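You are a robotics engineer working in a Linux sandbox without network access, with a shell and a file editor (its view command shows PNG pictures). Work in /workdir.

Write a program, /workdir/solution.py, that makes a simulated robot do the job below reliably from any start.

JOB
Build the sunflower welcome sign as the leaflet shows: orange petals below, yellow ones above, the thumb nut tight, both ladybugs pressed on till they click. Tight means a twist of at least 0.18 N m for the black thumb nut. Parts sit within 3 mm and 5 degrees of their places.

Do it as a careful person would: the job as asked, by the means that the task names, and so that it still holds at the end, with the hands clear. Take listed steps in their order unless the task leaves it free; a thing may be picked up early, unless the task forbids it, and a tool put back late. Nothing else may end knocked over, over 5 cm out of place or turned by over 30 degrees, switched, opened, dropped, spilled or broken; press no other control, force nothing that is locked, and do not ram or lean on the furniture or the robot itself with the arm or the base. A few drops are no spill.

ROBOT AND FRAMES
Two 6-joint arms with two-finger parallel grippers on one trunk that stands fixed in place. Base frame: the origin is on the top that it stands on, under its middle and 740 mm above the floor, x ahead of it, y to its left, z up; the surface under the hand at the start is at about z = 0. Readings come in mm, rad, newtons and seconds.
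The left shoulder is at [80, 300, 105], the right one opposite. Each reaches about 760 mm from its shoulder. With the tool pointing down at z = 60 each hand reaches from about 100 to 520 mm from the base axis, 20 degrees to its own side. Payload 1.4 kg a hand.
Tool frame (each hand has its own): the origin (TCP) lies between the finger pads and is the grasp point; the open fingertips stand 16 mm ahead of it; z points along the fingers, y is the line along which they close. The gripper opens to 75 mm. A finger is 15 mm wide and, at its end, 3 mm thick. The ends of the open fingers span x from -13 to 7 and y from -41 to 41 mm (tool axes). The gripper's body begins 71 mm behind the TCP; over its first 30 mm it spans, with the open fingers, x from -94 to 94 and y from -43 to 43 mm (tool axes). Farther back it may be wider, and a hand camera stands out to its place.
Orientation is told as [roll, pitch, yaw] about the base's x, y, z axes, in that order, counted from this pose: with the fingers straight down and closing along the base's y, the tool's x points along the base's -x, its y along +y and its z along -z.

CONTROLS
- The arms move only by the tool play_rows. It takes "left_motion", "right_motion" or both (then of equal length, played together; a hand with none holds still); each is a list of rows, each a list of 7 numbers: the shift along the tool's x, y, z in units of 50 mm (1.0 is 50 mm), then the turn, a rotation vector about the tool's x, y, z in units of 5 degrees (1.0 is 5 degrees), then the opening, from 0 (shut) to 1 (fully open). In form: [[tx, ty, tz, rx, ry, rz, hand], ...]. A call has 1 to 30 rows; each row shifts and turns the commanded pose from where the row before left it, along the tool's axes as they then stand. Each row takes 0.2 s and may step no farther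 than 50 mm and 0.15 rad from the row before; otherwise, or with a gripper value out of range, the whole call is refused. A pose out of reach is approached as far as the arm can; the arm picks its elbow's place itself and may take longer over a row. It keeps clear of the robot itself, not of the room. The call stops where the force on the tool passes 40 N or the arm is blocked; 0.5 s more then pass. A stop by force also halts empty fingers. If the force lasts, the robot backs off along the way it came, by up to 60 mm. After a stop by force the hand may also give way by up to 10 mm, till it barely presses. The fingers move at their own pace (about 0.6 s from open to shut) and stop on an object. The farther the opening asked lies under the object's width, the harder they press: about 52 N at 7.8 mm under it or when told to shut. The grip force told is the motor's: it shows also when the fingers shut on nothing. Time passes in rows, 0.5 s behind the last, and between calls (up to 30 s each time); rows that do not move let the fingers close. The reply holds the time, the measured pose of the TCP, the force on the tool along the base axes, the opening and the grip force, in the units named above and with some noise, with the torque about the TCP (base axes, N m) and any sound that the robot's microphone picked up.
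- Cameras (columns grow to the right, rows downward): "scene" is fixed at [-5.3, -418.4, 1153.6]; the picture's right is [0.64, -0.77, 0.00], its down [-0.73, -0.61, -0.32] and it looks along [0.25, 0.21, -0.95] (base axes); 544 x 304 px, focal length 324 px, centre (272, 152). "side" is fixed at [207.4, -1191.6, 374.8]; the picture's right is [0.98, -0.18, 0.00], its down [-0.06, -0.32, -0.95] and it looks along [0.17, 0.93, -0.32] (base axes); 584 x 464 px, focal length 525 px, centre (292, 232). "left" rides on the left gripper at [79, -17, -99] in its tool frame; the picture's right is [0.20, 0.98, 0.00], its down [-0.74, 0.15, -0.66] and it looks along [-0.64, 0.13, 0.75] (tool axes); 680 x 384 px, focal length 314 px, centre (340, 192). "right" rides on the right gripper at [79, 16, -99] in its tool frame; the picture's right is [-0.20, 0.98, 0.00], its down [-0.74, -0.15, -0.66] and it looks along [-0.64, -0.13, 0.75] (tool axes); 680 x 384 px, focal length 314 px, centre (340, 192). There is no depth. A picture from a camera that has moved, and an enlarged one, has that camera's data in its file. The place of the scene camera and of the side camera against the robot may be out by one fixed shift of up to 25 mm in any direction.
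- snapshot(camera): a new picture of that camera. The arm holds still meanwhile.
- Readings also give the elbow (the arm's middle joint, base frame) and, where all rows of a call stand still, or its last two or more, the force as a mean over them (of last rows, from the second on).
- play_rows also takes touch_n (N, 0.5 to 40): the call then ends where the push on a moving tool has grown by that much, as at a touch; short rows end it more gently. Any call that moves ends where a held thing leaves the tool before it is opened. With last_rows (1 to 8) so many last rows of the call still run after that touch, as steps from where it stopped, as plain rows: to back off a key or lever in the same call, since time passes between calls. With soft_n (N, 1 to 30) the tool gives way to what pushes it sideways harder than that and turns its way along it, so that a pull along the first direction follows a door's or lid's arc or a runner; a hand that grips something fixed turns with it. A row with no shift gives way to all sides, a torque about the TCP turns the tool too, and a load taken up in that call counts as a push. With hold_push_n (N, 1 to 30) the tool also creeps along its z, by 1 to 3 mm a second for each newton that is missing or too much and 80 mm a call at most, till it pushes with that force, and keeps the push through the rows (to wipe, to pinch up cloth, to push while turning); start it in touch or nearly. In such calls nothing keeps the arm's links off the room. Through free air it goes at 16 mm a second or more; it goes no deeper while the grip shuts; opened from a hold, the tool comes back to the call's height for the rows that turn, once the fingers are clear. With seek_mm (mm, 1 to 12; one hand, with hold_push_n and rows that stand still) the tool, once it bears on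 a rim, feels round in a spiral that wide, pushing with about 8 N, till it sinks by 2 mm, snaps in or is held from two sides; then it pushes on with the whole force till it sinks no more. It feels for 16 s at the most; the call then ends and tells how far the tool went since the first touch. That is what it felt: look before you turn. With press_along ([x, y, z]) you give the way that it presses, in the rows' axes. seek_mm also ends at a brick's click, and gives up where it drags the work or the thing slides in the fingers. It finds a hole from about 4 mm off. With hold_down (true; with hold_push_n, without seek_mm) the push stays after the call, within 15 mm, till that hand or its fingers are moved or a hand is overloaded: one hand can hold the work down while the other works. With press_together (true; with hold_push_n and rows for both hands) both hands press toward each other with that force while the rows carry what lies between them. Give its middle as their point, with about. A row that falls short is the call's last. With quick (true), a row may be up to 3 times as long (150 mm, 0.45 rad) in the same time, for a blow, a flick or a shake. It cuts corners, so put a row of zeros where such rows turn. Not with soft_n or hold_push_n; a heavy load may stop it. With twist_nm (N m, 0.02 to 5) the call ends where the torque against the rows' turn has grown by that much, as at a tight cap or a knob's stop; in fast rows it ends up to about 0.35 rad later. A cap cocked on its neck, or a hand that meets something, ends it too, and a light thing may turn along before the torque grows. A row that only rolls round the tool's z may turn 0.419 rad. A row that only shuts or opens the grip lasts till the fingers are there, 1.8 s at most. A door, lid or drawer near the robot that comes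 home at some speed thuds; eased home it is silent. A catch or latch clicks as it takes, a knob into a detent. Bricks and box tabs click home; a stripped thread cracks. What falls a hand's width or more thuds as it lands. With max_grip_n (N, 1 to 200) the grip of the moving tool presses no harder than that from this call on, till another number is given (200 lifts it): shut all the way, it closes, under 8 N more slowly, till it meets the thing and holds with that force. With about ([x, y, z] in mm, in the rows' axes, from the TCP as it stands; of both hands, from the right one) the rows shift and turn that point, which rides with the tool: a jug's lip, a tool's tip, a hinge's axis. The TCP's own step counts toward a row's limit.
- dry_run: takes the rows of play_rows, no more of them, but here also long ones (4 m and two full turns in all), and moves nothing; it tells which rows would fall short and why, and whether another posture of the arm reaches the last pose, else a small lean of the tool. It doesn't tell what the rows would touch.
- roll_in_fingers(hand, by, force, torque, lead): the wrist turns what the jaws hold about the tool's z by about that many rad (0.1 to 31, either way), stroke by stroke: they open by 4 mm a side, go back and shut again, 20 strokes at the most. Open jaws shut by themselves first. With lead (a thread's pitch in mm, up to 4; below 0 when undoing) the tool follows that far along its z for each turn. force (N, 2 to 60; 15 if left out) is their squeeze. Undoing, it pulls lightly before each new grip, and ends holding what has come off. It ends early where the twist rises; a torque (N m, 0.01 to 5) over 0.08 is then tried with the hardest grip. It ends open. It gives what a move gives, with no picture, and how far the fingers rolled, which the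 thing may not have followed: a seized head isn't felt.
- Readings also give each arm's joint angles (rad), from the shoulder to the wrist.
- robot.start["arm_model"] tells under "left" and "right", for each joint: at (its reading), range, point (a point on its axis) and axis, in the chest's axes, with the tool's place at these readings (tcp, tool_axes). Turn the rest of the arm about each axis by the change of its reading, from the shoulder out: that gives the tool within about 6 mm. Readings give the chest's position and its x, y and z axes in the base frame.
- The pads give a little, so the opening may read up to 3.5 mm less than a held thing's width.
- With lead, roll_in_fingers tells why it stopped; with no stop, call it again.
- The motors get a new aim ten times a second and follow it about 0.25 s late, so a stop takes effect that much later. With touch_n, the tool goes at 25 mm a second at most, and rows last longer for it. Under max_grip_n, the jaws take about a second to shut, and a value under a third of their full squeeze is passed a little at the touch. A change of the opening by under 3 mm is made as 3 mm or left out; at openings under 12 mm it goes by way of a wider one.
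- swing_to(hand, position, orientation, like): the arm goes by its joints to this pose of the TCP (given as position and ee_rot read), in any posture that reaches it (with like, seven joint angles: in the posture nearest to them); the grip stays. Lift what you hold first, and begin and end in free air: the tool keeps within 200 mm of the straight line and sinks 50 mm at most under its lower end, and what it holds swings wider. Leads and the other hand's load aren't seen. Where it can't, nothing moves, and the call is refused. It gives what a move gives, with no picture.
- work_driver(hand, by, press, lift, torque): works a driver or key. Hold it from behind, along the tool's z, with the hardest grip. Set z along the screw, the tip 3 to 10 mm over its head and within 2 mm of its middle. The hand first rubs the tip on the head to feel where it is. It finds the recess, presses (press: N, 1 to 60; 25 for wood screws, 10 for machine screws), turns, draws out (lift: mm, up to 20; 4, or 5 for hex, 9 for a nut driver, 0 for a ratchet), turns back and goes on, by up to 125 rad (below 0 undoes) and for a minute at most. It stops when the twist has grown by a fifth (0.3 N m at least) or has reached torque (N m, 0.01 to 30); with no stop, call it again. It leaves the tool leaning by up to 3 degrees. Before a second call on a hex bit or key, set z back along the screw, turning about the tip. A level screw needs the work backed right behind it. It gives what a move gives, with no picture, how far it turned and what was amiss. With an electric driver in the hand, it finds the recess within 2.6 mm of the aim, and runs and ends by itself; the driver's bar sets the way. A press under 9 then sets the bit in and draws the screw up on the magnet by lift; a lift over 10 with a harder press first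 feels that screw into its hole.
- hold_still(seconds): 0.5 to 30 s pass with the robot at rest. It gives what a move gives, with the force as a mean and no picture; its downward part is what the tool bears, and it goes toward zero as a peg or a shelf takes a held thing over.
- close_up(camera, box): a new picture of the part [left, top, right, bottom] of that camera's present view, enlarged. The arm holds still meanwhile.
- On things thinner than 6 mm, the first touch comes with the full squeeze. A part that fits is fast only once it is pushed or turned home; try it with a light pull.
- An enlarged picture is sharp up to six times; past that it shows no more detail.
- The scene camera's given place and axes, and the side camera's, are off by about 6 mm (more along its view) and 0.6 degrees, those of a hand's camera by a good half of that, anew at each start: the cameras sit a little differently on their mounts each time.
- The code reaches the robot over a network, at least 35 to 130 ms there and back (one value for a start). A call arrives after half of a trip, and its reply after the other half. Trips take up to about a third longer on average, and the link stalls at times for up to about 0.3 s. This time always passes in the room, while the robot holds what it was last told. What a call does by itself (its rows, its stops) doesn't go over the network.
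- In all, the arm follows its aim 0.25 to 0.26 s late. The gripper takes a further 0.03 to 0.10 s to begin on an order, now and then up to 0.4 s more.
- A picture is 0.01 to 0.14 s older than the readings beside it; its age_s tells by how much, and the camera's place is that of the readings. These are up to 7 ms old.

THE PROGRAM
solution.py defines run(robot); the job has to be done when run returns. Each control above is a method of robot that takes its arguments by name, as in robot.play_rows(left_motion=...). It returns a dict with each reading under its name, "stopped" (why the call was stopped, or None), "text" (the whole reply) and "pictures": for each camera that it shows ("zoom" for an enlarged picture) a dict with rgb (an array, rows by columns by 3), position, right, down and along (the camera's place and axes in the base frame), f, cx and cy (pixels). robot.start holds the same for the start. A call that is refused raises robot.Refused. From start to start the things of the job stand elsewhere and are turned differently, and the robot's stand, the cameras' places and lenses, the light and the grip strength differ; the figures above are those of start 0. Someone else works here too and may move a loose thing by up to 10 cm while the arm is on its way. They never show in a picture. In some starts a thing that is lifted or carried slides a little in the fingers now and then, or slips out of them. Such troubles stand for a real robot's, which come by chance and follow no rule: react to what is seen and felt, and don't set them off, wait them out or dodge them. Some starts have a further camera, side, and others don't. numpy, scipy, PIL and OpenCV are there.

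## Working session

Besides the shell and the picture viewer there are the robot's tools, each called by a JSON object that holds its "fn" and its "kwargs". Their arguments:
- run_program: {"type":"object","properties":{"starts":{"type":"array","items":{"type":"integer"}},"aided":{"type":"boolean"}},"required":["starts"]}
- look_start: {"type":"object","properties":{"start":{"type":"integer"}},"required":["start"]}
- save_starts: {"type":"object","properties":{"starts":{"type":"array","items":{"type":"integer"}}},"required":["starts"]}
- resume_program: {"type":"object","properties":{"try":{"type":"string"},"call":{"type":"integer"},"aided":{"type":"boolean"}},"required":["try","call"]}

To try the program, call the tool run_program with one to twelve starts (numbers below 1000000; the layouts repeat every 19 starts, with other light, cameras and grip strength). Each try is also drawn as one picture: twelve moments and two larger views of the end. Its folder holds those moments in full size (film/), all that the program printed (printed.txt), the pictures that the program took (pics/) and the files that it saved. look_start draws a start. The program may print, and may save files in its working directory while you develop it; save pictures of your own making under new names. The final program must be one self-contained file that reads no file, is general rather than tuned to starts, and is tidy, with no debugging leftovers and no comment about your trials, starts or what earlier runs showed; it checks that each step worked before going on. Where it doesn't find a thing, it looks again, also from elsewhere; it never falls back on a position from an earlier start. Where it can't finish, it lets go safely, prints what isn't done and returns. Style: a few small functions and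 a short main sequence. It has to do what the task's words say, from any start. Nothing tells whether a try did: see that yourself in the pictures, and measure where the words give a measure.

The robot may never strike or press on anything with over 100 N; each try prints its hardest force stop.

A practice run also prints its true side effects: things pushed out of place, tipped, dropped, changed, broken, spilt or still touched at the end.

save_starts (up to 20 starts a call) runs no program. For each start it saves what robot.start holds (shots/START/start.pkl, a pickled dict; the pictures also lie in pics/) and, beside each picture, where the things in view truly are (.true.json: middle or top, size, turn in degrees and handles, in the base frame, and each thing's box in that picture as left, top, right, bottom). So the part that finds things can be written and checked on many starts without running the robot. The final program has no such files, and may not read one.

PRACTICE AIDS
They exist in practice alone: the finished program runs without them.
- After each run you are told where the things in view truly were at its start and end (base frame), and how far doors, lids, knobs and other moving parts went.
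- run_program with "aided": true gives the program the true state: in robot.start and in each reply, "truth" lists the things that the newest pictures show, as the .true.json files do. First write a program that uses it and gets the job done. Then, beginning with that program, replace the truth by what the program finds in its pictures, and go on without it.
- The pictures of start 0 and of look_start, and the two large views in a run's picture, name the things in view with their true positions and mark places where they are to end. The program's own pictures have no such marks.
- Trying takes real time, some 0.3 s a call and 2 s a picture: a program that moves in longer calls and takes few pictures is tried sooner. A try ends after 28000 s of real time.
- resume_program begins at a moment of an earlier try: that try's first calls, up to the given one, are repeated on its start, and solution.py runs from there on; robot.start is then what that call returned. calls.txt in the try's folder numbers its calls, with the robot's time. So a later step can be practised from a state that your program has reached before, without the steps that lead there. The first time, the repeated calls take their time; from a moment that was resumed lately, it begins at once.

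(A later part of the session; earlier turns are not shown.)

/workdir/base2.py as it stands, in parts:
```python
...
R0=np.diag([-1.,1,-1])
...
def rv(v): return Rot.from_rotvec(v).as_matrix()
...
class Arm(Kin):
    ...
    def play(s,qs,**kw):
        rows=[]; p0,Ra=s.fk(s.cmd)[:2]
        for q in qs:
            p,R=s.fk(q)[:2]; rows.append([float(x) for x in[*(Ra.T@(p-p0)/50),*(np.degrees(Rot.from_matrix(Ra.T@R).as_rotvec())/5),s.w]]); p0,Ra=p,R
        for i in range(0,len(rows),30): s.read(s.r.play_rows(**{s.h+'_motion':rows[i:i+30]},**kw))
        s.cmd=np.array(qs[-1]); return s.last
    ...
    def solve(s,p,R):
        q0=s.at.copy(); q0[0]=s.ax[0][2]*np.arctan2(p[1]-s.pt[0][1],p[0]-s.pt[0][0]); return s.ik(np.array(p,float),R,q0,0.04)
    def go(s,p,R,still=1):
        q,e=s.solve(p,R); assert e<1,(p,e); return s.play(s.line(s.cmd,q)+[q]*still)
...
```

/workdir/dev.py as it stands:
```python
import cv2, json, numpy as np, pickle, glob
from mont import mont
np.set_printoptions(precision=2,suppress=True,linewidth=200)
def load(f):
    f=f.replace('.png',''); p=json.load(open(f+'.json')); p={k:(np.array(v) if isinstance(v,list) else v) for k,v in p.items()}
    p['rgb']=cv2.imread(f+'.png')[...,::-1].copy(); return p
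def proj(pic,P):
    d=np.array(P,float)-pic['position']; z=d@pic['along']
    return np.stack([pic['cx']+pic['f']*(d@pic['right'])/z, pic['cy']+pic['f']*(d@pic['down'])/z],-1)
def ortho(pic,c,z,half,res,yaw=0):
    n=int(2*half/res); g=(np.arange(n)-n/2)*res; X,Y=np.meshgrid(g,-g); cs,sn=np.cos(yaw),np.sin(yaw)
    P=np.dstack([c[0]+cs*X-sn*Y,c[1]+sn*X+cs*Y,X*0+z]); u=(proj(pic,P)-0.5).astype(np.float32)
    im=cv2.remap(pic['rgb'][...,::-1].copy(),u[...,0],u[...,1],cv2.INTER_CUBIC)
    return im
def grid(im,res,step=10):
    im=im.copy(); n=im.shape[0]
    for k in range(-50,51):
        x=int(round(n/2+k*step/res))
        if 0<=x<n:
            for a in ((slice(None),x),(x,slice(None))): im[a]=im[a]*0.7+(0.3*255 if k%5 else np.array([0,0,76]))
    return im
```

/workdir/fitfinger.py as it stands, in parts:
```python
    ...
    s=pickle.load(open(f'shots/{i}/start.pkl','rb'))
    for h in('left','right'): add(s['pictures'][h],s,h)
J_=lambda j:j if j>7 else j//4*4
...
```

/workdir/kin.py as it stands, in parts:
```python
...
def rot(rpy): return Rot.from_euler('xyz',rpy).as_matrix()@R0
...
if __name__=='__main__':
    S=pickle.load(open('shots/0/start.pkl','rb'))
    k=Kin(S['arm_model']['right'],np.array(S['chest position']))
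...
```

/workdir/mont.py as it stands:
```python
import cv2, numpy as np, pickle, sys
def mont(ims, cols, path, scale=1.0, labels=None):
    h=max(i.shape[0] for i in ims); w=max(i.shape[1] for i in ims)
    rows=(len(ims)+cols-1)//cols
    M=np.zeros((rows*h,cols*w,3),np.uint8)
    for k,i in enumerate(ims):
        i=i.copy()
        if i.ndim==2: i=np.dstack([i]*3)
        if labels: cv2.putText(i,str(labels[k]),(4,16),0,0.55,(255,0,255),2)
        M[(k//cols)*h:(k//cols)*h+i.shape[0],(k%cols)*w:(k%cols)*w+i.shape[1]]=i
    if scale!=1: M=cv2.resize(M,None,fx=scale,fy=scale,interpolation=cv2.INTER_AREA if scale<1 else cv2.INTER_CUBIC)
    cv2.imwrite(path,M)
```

```bash
cd /workdir; grep -v -E '^(left_|chest|right_(force|ft|width|grasp|elbow))' runs/014_start0/printed.txt | head -70 | cut -c1-900; python -c "
from dev import *
from kin import *
V=pickle.load(open('runs/014_start0/views.pkl','rb'))
mont([p['rgb'][...,::-1] for p,r in V],3,'tmp/a.png',1.1)
"
```

```text
[37, -456, 60] -1.7 0.0 [-1.713 -0.241  2.297  1.086  1.571 -0.013] {'stopped': None, 'text': 'every row is in reach', 'every row is in reach': ''}
[37, -456, 20] -1.7 0.0 [-1.713 -0.183  2.421  0.904  1.571 -0.013] right hand would fall short: row 4 (row 4: the arm would meet the robot's body; short by 8.0 mm and 0.017 rad; no clear posture reaches the last pose from here; it does with the tool turned by [0.035, 0.262, 0.0] rad about the base axes)
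[37, -456, 20] -0.1 0.0 [-1.441 -0.361  2.544  0.958  1.571 -1.341] right hand would fall short: row 4 (row 4: the arm would meet the robot's body; short by 10.0 mm and 0.052 rad; no clear posture reaches the last pose from here; it does with the tool turned by [0.262, -0.035, 0.0] rad about the base axes)
[60, -420, 20] -0.1 0.0 [-1.231 -0.51   2.624  1.028  1.571 -1.131] right hand would fall short: row 4 (row 4: the arm would meet the robot's body; short by 47.0 mm and 0.209 rad; no clear posture reaches the last pose from here)
[50, -100, 30] 1.57 0.0 [ 1.611 -0.03   2.243  0.929  1.571  0.041] right hand would fall short: row 4 (row 4: the arm would meet the robot's body; short by 33.0 mm and 0.157 rad; no clear posture reaches the last pose from here; it does with the tool turned by [0.192, 0.192, 0.0] rad about the base axes)
[800, -300, 30] 0 236.3 [0.    1.223 0.487 1.292 1.57  0.001] every row is in reach
short: None time: 25.3
right_position: [149.2, -625.9, 147.2]
right_ee_rot: [0.002, -0.002, -1.297]
right_joint angles: [-1.304, 0.442, 0.0, 1.194, 1.504, 1.569, -0.007]
right hand out of reach, approached as far as the arm can: row 1 (row 1: joint 4 at its end (1 is at the shoulder); short by 5.0 mm and 0.0 rad)
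right joints allow a turn about the tool's z of: [2.094, -2.094]
swing 26.1 time: 26.1
right_positio [ 0.005  0.028 -0.013  0.028 -0.001  0.03 ] [-0.     0.008  0.003 -0.001 -0.002 -0.   ] dict_keys([])
swing 31.7 time: 31.7
right_posi [-0.001  0.006 -0.009  0.02  -0.002 -0.001] [-0.001  0.007  0.001 -0.001  0.001  0.001] dict_keys([])
before [ 200.5 -718.3   44.6] 39.2
touch: stopped in row 11 (right hand): the force on the tool changed by as much as was asked; the commanded pose now lies on the row's line, as far along as the tool got time: 42.0
right_position: [201.1, -720.4, 19.4]
right_ee_rot: [-0.002, -0.019, -1.183]
right_joint angles: [-1.241, 0.922, 0.0, 0.904, 1.295, 1.571, -0.058]
right joints allow a turn about the tool's z of: [2.094, -2.094]
stopped in row 11 (right hand): the force on the tool changed by as much as was asked; the commanded pose now lies on the row's line, as far along as the tool got
[ 201.9 -721.4   70.5]
[-0.006  0.002  0.038 -0.012 -0.     0.01 ] [ 198.3 -718.    61.2]
```

View /workdir/tmp/a.png

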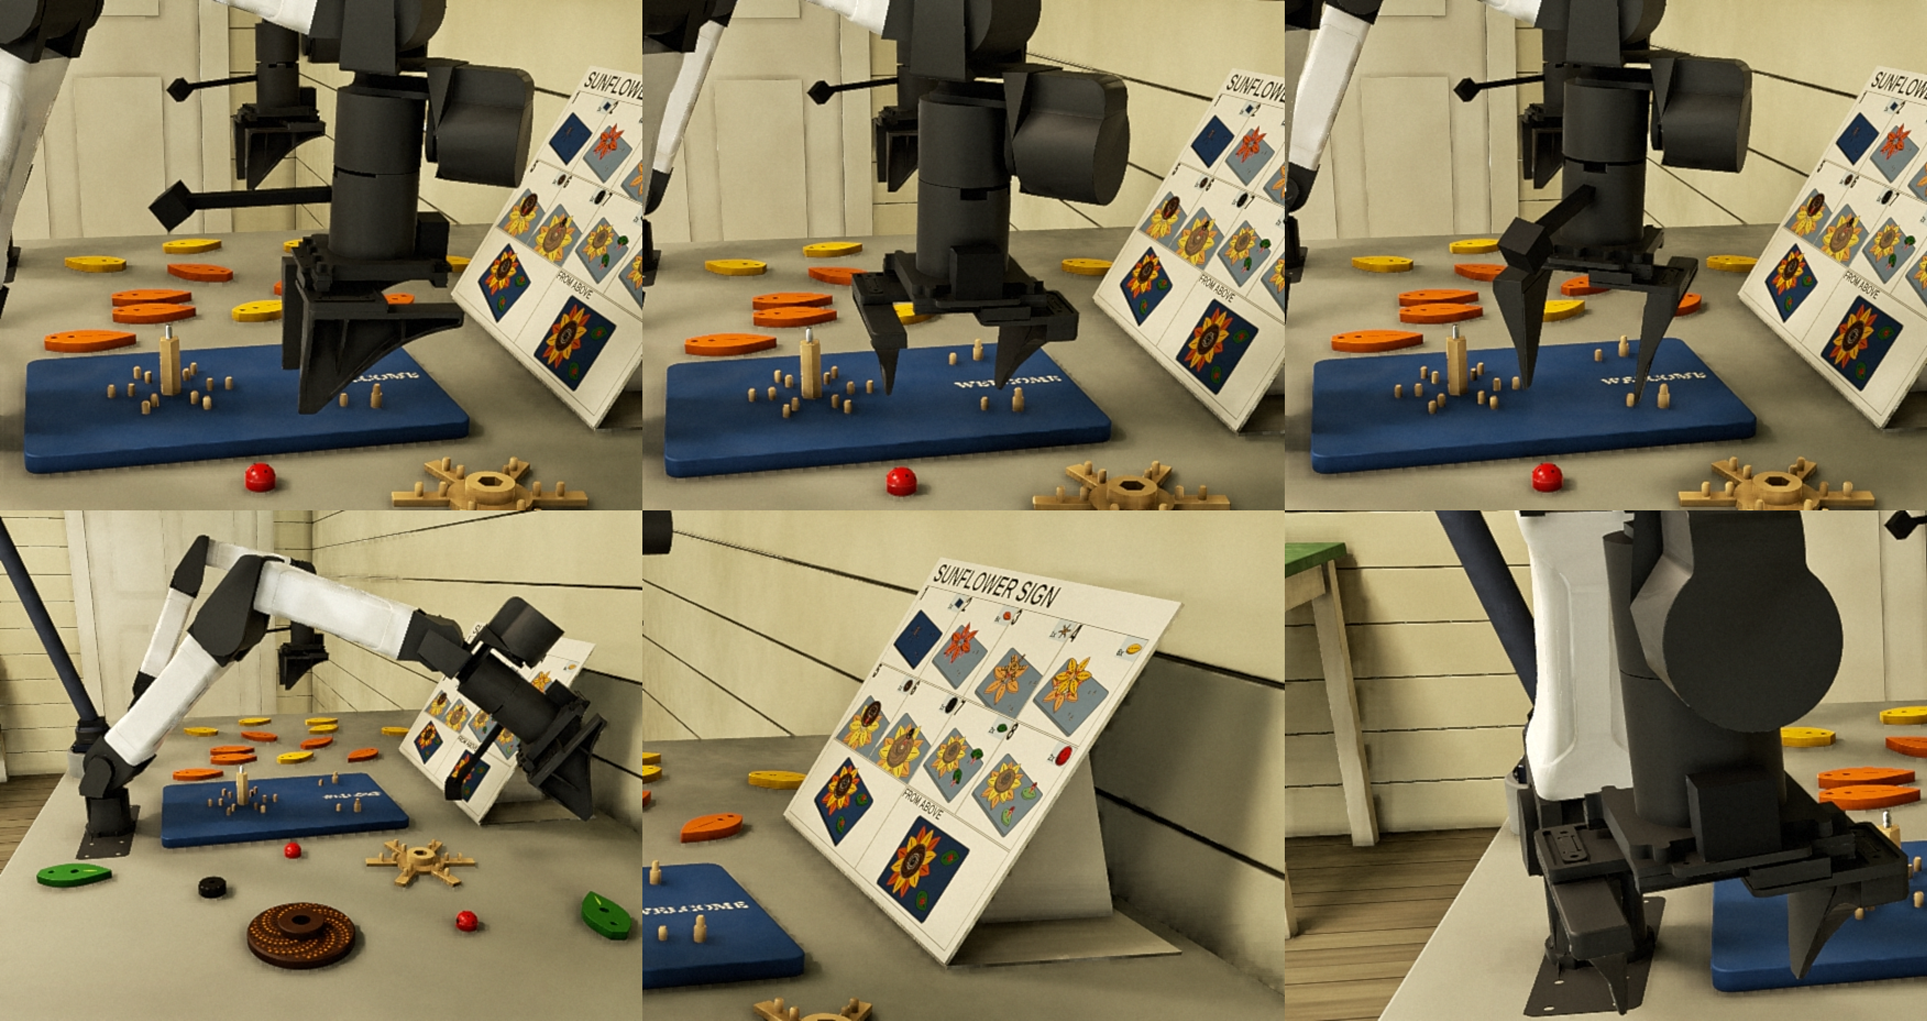

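```bash
cd /workdir; cat > t1.py <<'E'
from dev import *
from kin import *
V=pickle.load(open('runs/014_start0/views.pkl','rb'))
ims=[]
for (p,r),(ax,off) in zip(V[:2],((0,[0,0,0]),(1,[-44,0,0]))):
    R=rot(r['right_ee_rot']); P=np.array(r['right_position'])
    a=np.arange(-180,140,0.5); z=np.arange(-260,40,0.5); A,Z=np.meshgrid(a,z)
    L=np.zeros(A.shape+(3,))+off; L[...,ax]+=A; L[...,2]+=Z
    u=(proj(p,L@R.T+P)-.5).astype(np.float32); im=cv2.remap((255*(p['rgb'][...,::-1]/255.)**.6).astype(np.uint8),u[...,0],u[...,1],cv2.INTER_CUBIC)
    for v in range(-180,140,20): x=int((v+180)*2); im[:,x]=(255,255,0) if v%100 else (255,0,255); cv2.putText(im,str(v),(x,12),0,.35,(0,0,255),1)
    for v in range(-260,40,20): x=int((v+260)*2); im[x]=(255,255,0) if v%100 else (255,0,255); cv2.putText(im,str(v),(0,x+10),0,.35,(0,0,255),1)
    ims.append(im)
mont(ims,2,'tmp/a.png',1.4)
# leaflet corners from the side zoom and the scene picture
s=pickle.load(open('shots/0/start.pkl','rb'))['pictures']['scene']; p=V[4][0]
def ray(p,u): d=np.array(p['along'])+(u[0]-p['cx'])/p['f']*np.array(p['right'])+(u[1]-p['cy'])/p['f']*np.array(p['down']); return np.array(p['position']),d/np.linalg.norm(d)
def tri(*rs):
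    A=sum(np.eye(3)-np.outer(d,d) for o,d in rs); b=sum((np.eye(3)-np.outer(d,d))@o for o,d in rs); return np.linalg.solve(A,b)
z=lambda x,y:((x-642)/1.1,(y-510)/1.1)
for a,b in((z(783,815),(276,58)),(z(948,966),(371,120)),(z(1183,602),(417,44))): print(tri(ray(p,a),ray(s,b)))
E
python t1.py
```

```text
[618.52  79.74  15.72]
[ 615.55 -375.63   27.69]
[ 784.4  -346.05  285.71]
```

View /workdir/tmp/a.png

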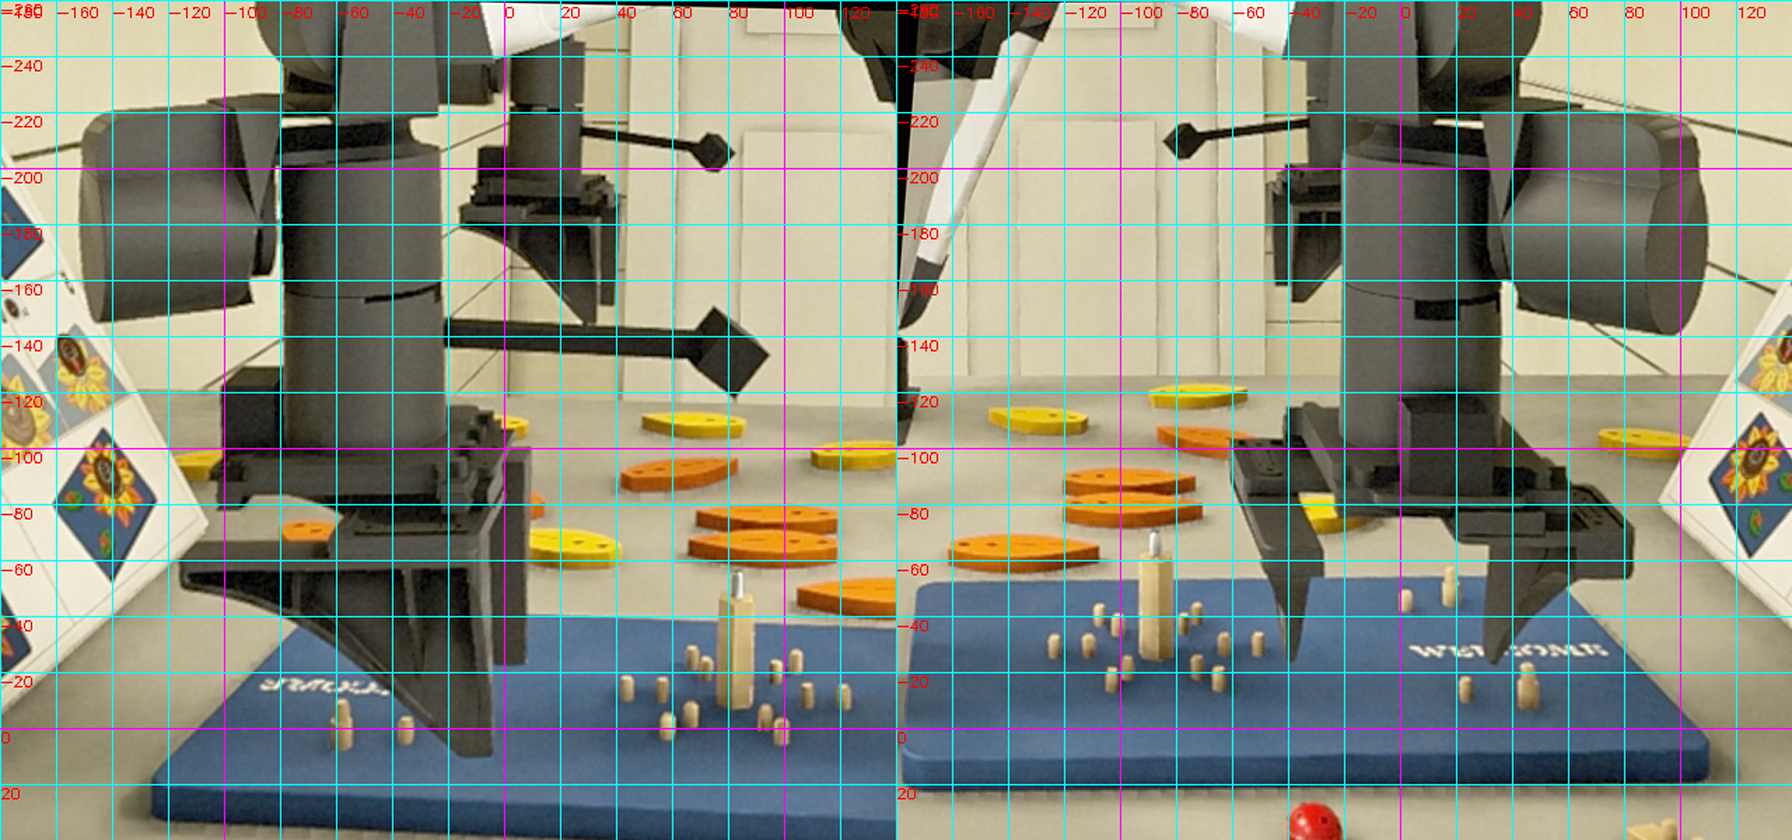

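```bash
cd /workdir; cat > t2.py <<'E'
from dev import *
pts={'orange':[(5,12,11),(5,-12,11),(-8,12,11),(-8,-12,11)],'star':[(24*np.cos(a),24*np.sin(a),6) for a in range(6)],'brown':[(17*np.cos(a),17*np.sin(a),22) for a in range(6)],'blue':[(x,y,16) for x in(-160,-120,30,60) for y in(-100,100)]}
pts['yellow']=pts['green']=pts['orange']
for i in range(19):
    S=pickle.load(open(f'shots/{i}/start.pkl','rb'))
    for cam in('scene','left','right'):
        p=S['pictures'][cam]; p={k:np.array(v) for k,v in p.items()}; im=p['rgb'].astype(float)
        th=json.load(open(f'shots/{i}/pics/000_{cam}.true.json'))['things']
        if cam!='scene': continue
        g=np.array([(x,y,0) for x in range(100,560,10) for y in range(-800,400,10)]); u=proj(p,g).astype(int); u=u[(u[:,0]>=0)&(u[:,0]<im.shape[1])&(u[:,1]>=0)&(u[:,1]<im.shape[0])]
        tab=np.median(im[u[:,1],u[:,0]],0); out=f'{i:2d} tab {tab}'
        for k in('orange','yellow','green','star','brown','blue'):
            c=[]
            for t in th:
                if t['name'].startswith(k):
                    l,tp,r,b=t['box']; q=im[tp:b+1,l:r+1].reshape(-1,3)/tab; s=1-q.min(1)/(q.max(1)+1e-6); c.append(np.median(q[s>=np.percentile(s,80)],0))
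            out+=f' {k[0:2]} {np.median(c,0) if c else ""}'
        print(out)
ims=[cv2.imread(f'shots/{i}/pics/000_{c}.png') for i in range(0,19,2) for c in('left','right')]
mont(ims,4,'tmp/a.png',0.7)
E
python t2.py
```

```text
 0 tab [157. 140. 100.] or [1.39 0.65 0.01] ye [1.39 1.17 0.  ] gr [0.33 0.89 0.22] st [0.96 0.78 0.46] br [0.32 0.12 0.  ] bl [0.24 0.42 0.85]
 1 tab [125. 112.  87.] or [1.51 0.73 0.02] ye [1.57 1.39 0.01] gr [0.25 0.57 0.12] st [0.74 0.61 0.36] br [0.3  0.12 0.  ] bl [0.2  0.37 0.69]
 2 tab [154. 142. 112.] or [1.38 0.64 0.02] ye [1.53 1.36 0.03] gr [0.36 0.88 0.27] st [1.11 0.94 0.65] br [0.45 0.25 0.08] bl [0.26 0.46 0.9 ]
 3 tab [122. 117.  95.] or [1.39 0.58 0.04] ye [1.56 1.28 0.04] gr [0.3  0.9  0.24] st [1.21 1.03 0.72] br [0.36 0.19 0.03] bl [0.21 0.44 0.88]
 4 tab [147. 136. 102.] or [1.48 0.67 0.01] ye [1.49 1.24 0.  ] gr [0.16 0.63 0.  ] st [0.99 0.81 0.48] br [0.3  0.09 0.  ] bl [0.22 0.43 0.88]
 5 tab [149. 140. 108.] or [1.54 0.69 0.01] ye [1.64 1.41 0.01] gr [0.21 0.74 0.1 ] st [1.07 0.86 0.55] br [0.42 0.22 0.03] bl [0.2  0.4  0.83]
 6 tab [158. 145. 113.] or [1.41 0.68 0.02] ye [1.4  1.21 0.01] gr [0.3  0.92 0.21] st [1.08 0.9  0.57] br [0.39 0.21 0.01] bl [0.23 0.46 0.9 ]Traceback (most recent call last):
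  File "/workdir/t2.py", line 16, in <module>
    l,tp,r,b=t['box']; q=im[tp:b+1,l:r+1].reshape(-1,3)/tab; s=1-q.min(1)/(q.max(1)+1e-6); c.append(np.median(q[s>=np.percentile(s,80)],0))
             ~^^^^^^^
KeyError: 'box'
```

View /workdir/tmp/a.png

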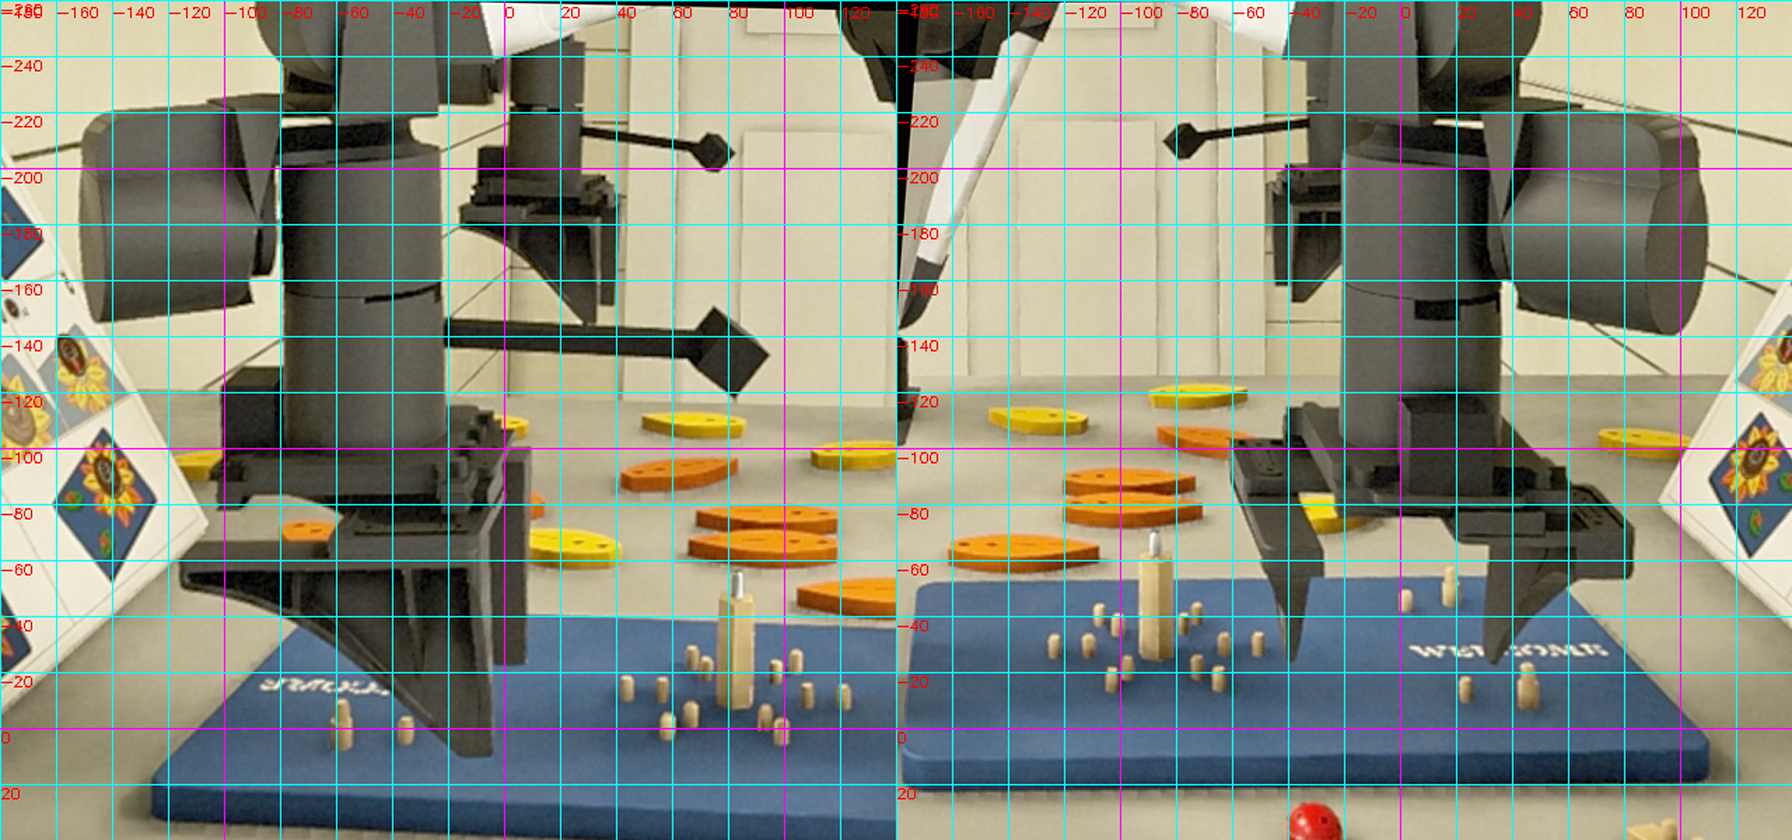

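```bash
cd /workdir; cat base2.py > solution.py; cat >> solution.py <<'E'
def run(robot):
    V=[]; D=np.array([.011,.021,-.021,.02,.02,-.019]); out=[]
    def at(a,b,r,z,pitch,roll):
        b=np.radians(b); p=np.r_[a.pt[0][:2]+r*np.array([np.cos(b),np.sin(b)]),z]
        a.go(p,rv([0,0,b])@rv([0,pitch,0])@rv([0,0,roll])@R0,2)
    def shot(a):
        r=robot.snapshot(camera=a.h); V.append((a.h,r['pictures'][a.h],{k:v for k,v in a.last.items() if k not in('pictures','text')}))
    def band(a):
        q=a.cmd.copy(); L=[]
        for s in(1,-1):
            a.play([q+s*D*m for m in(-1,-2.5,-2.5,-2.5,-2,-1.5,-1,-.5,0,0)]); L.append(a.q-q)
        a.play([q+D*m*(-1)**k for k,m in enumerate(np.linspace(1.4,.6,10)) for _ in(0,1)]+[q])
        out.append((a.h,(L[1]-L[0])/2,(L[1]+L[0])/2,a.q-q))
    A={h:Arm(robot,h) for h in('right','left')}
    for a in A.values():
        robot.swing_to(hand=a.h,position=list(a.p),orientation=list(a.last[a.h+'_ee_rot']))
    a=A['left']
    for p in((10,330,110,0,0),(-35,300,120,0,.5),(-60,380,100,-.2,-.3)): at(a,*p); shot(a)
    band(a); at(a,70,250,130,0,0)
    a=A['right']
    for p in((50,330,110,0,-1.3),(15,210,130,0,0),(-35,330,100,-.1,0),(-70,300,120,0,.6),(-100,250,130,0,0)):
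        at(a,*p); shot(a)
        if p[0] in(50,15): band(a)
    V.append(('scene',robot.snapshot(camera='scene')['pictures']['scene'],None))
    pickle.dump((V,out),open('views.pkl','wb'))
E
```

```text
(no output)
```

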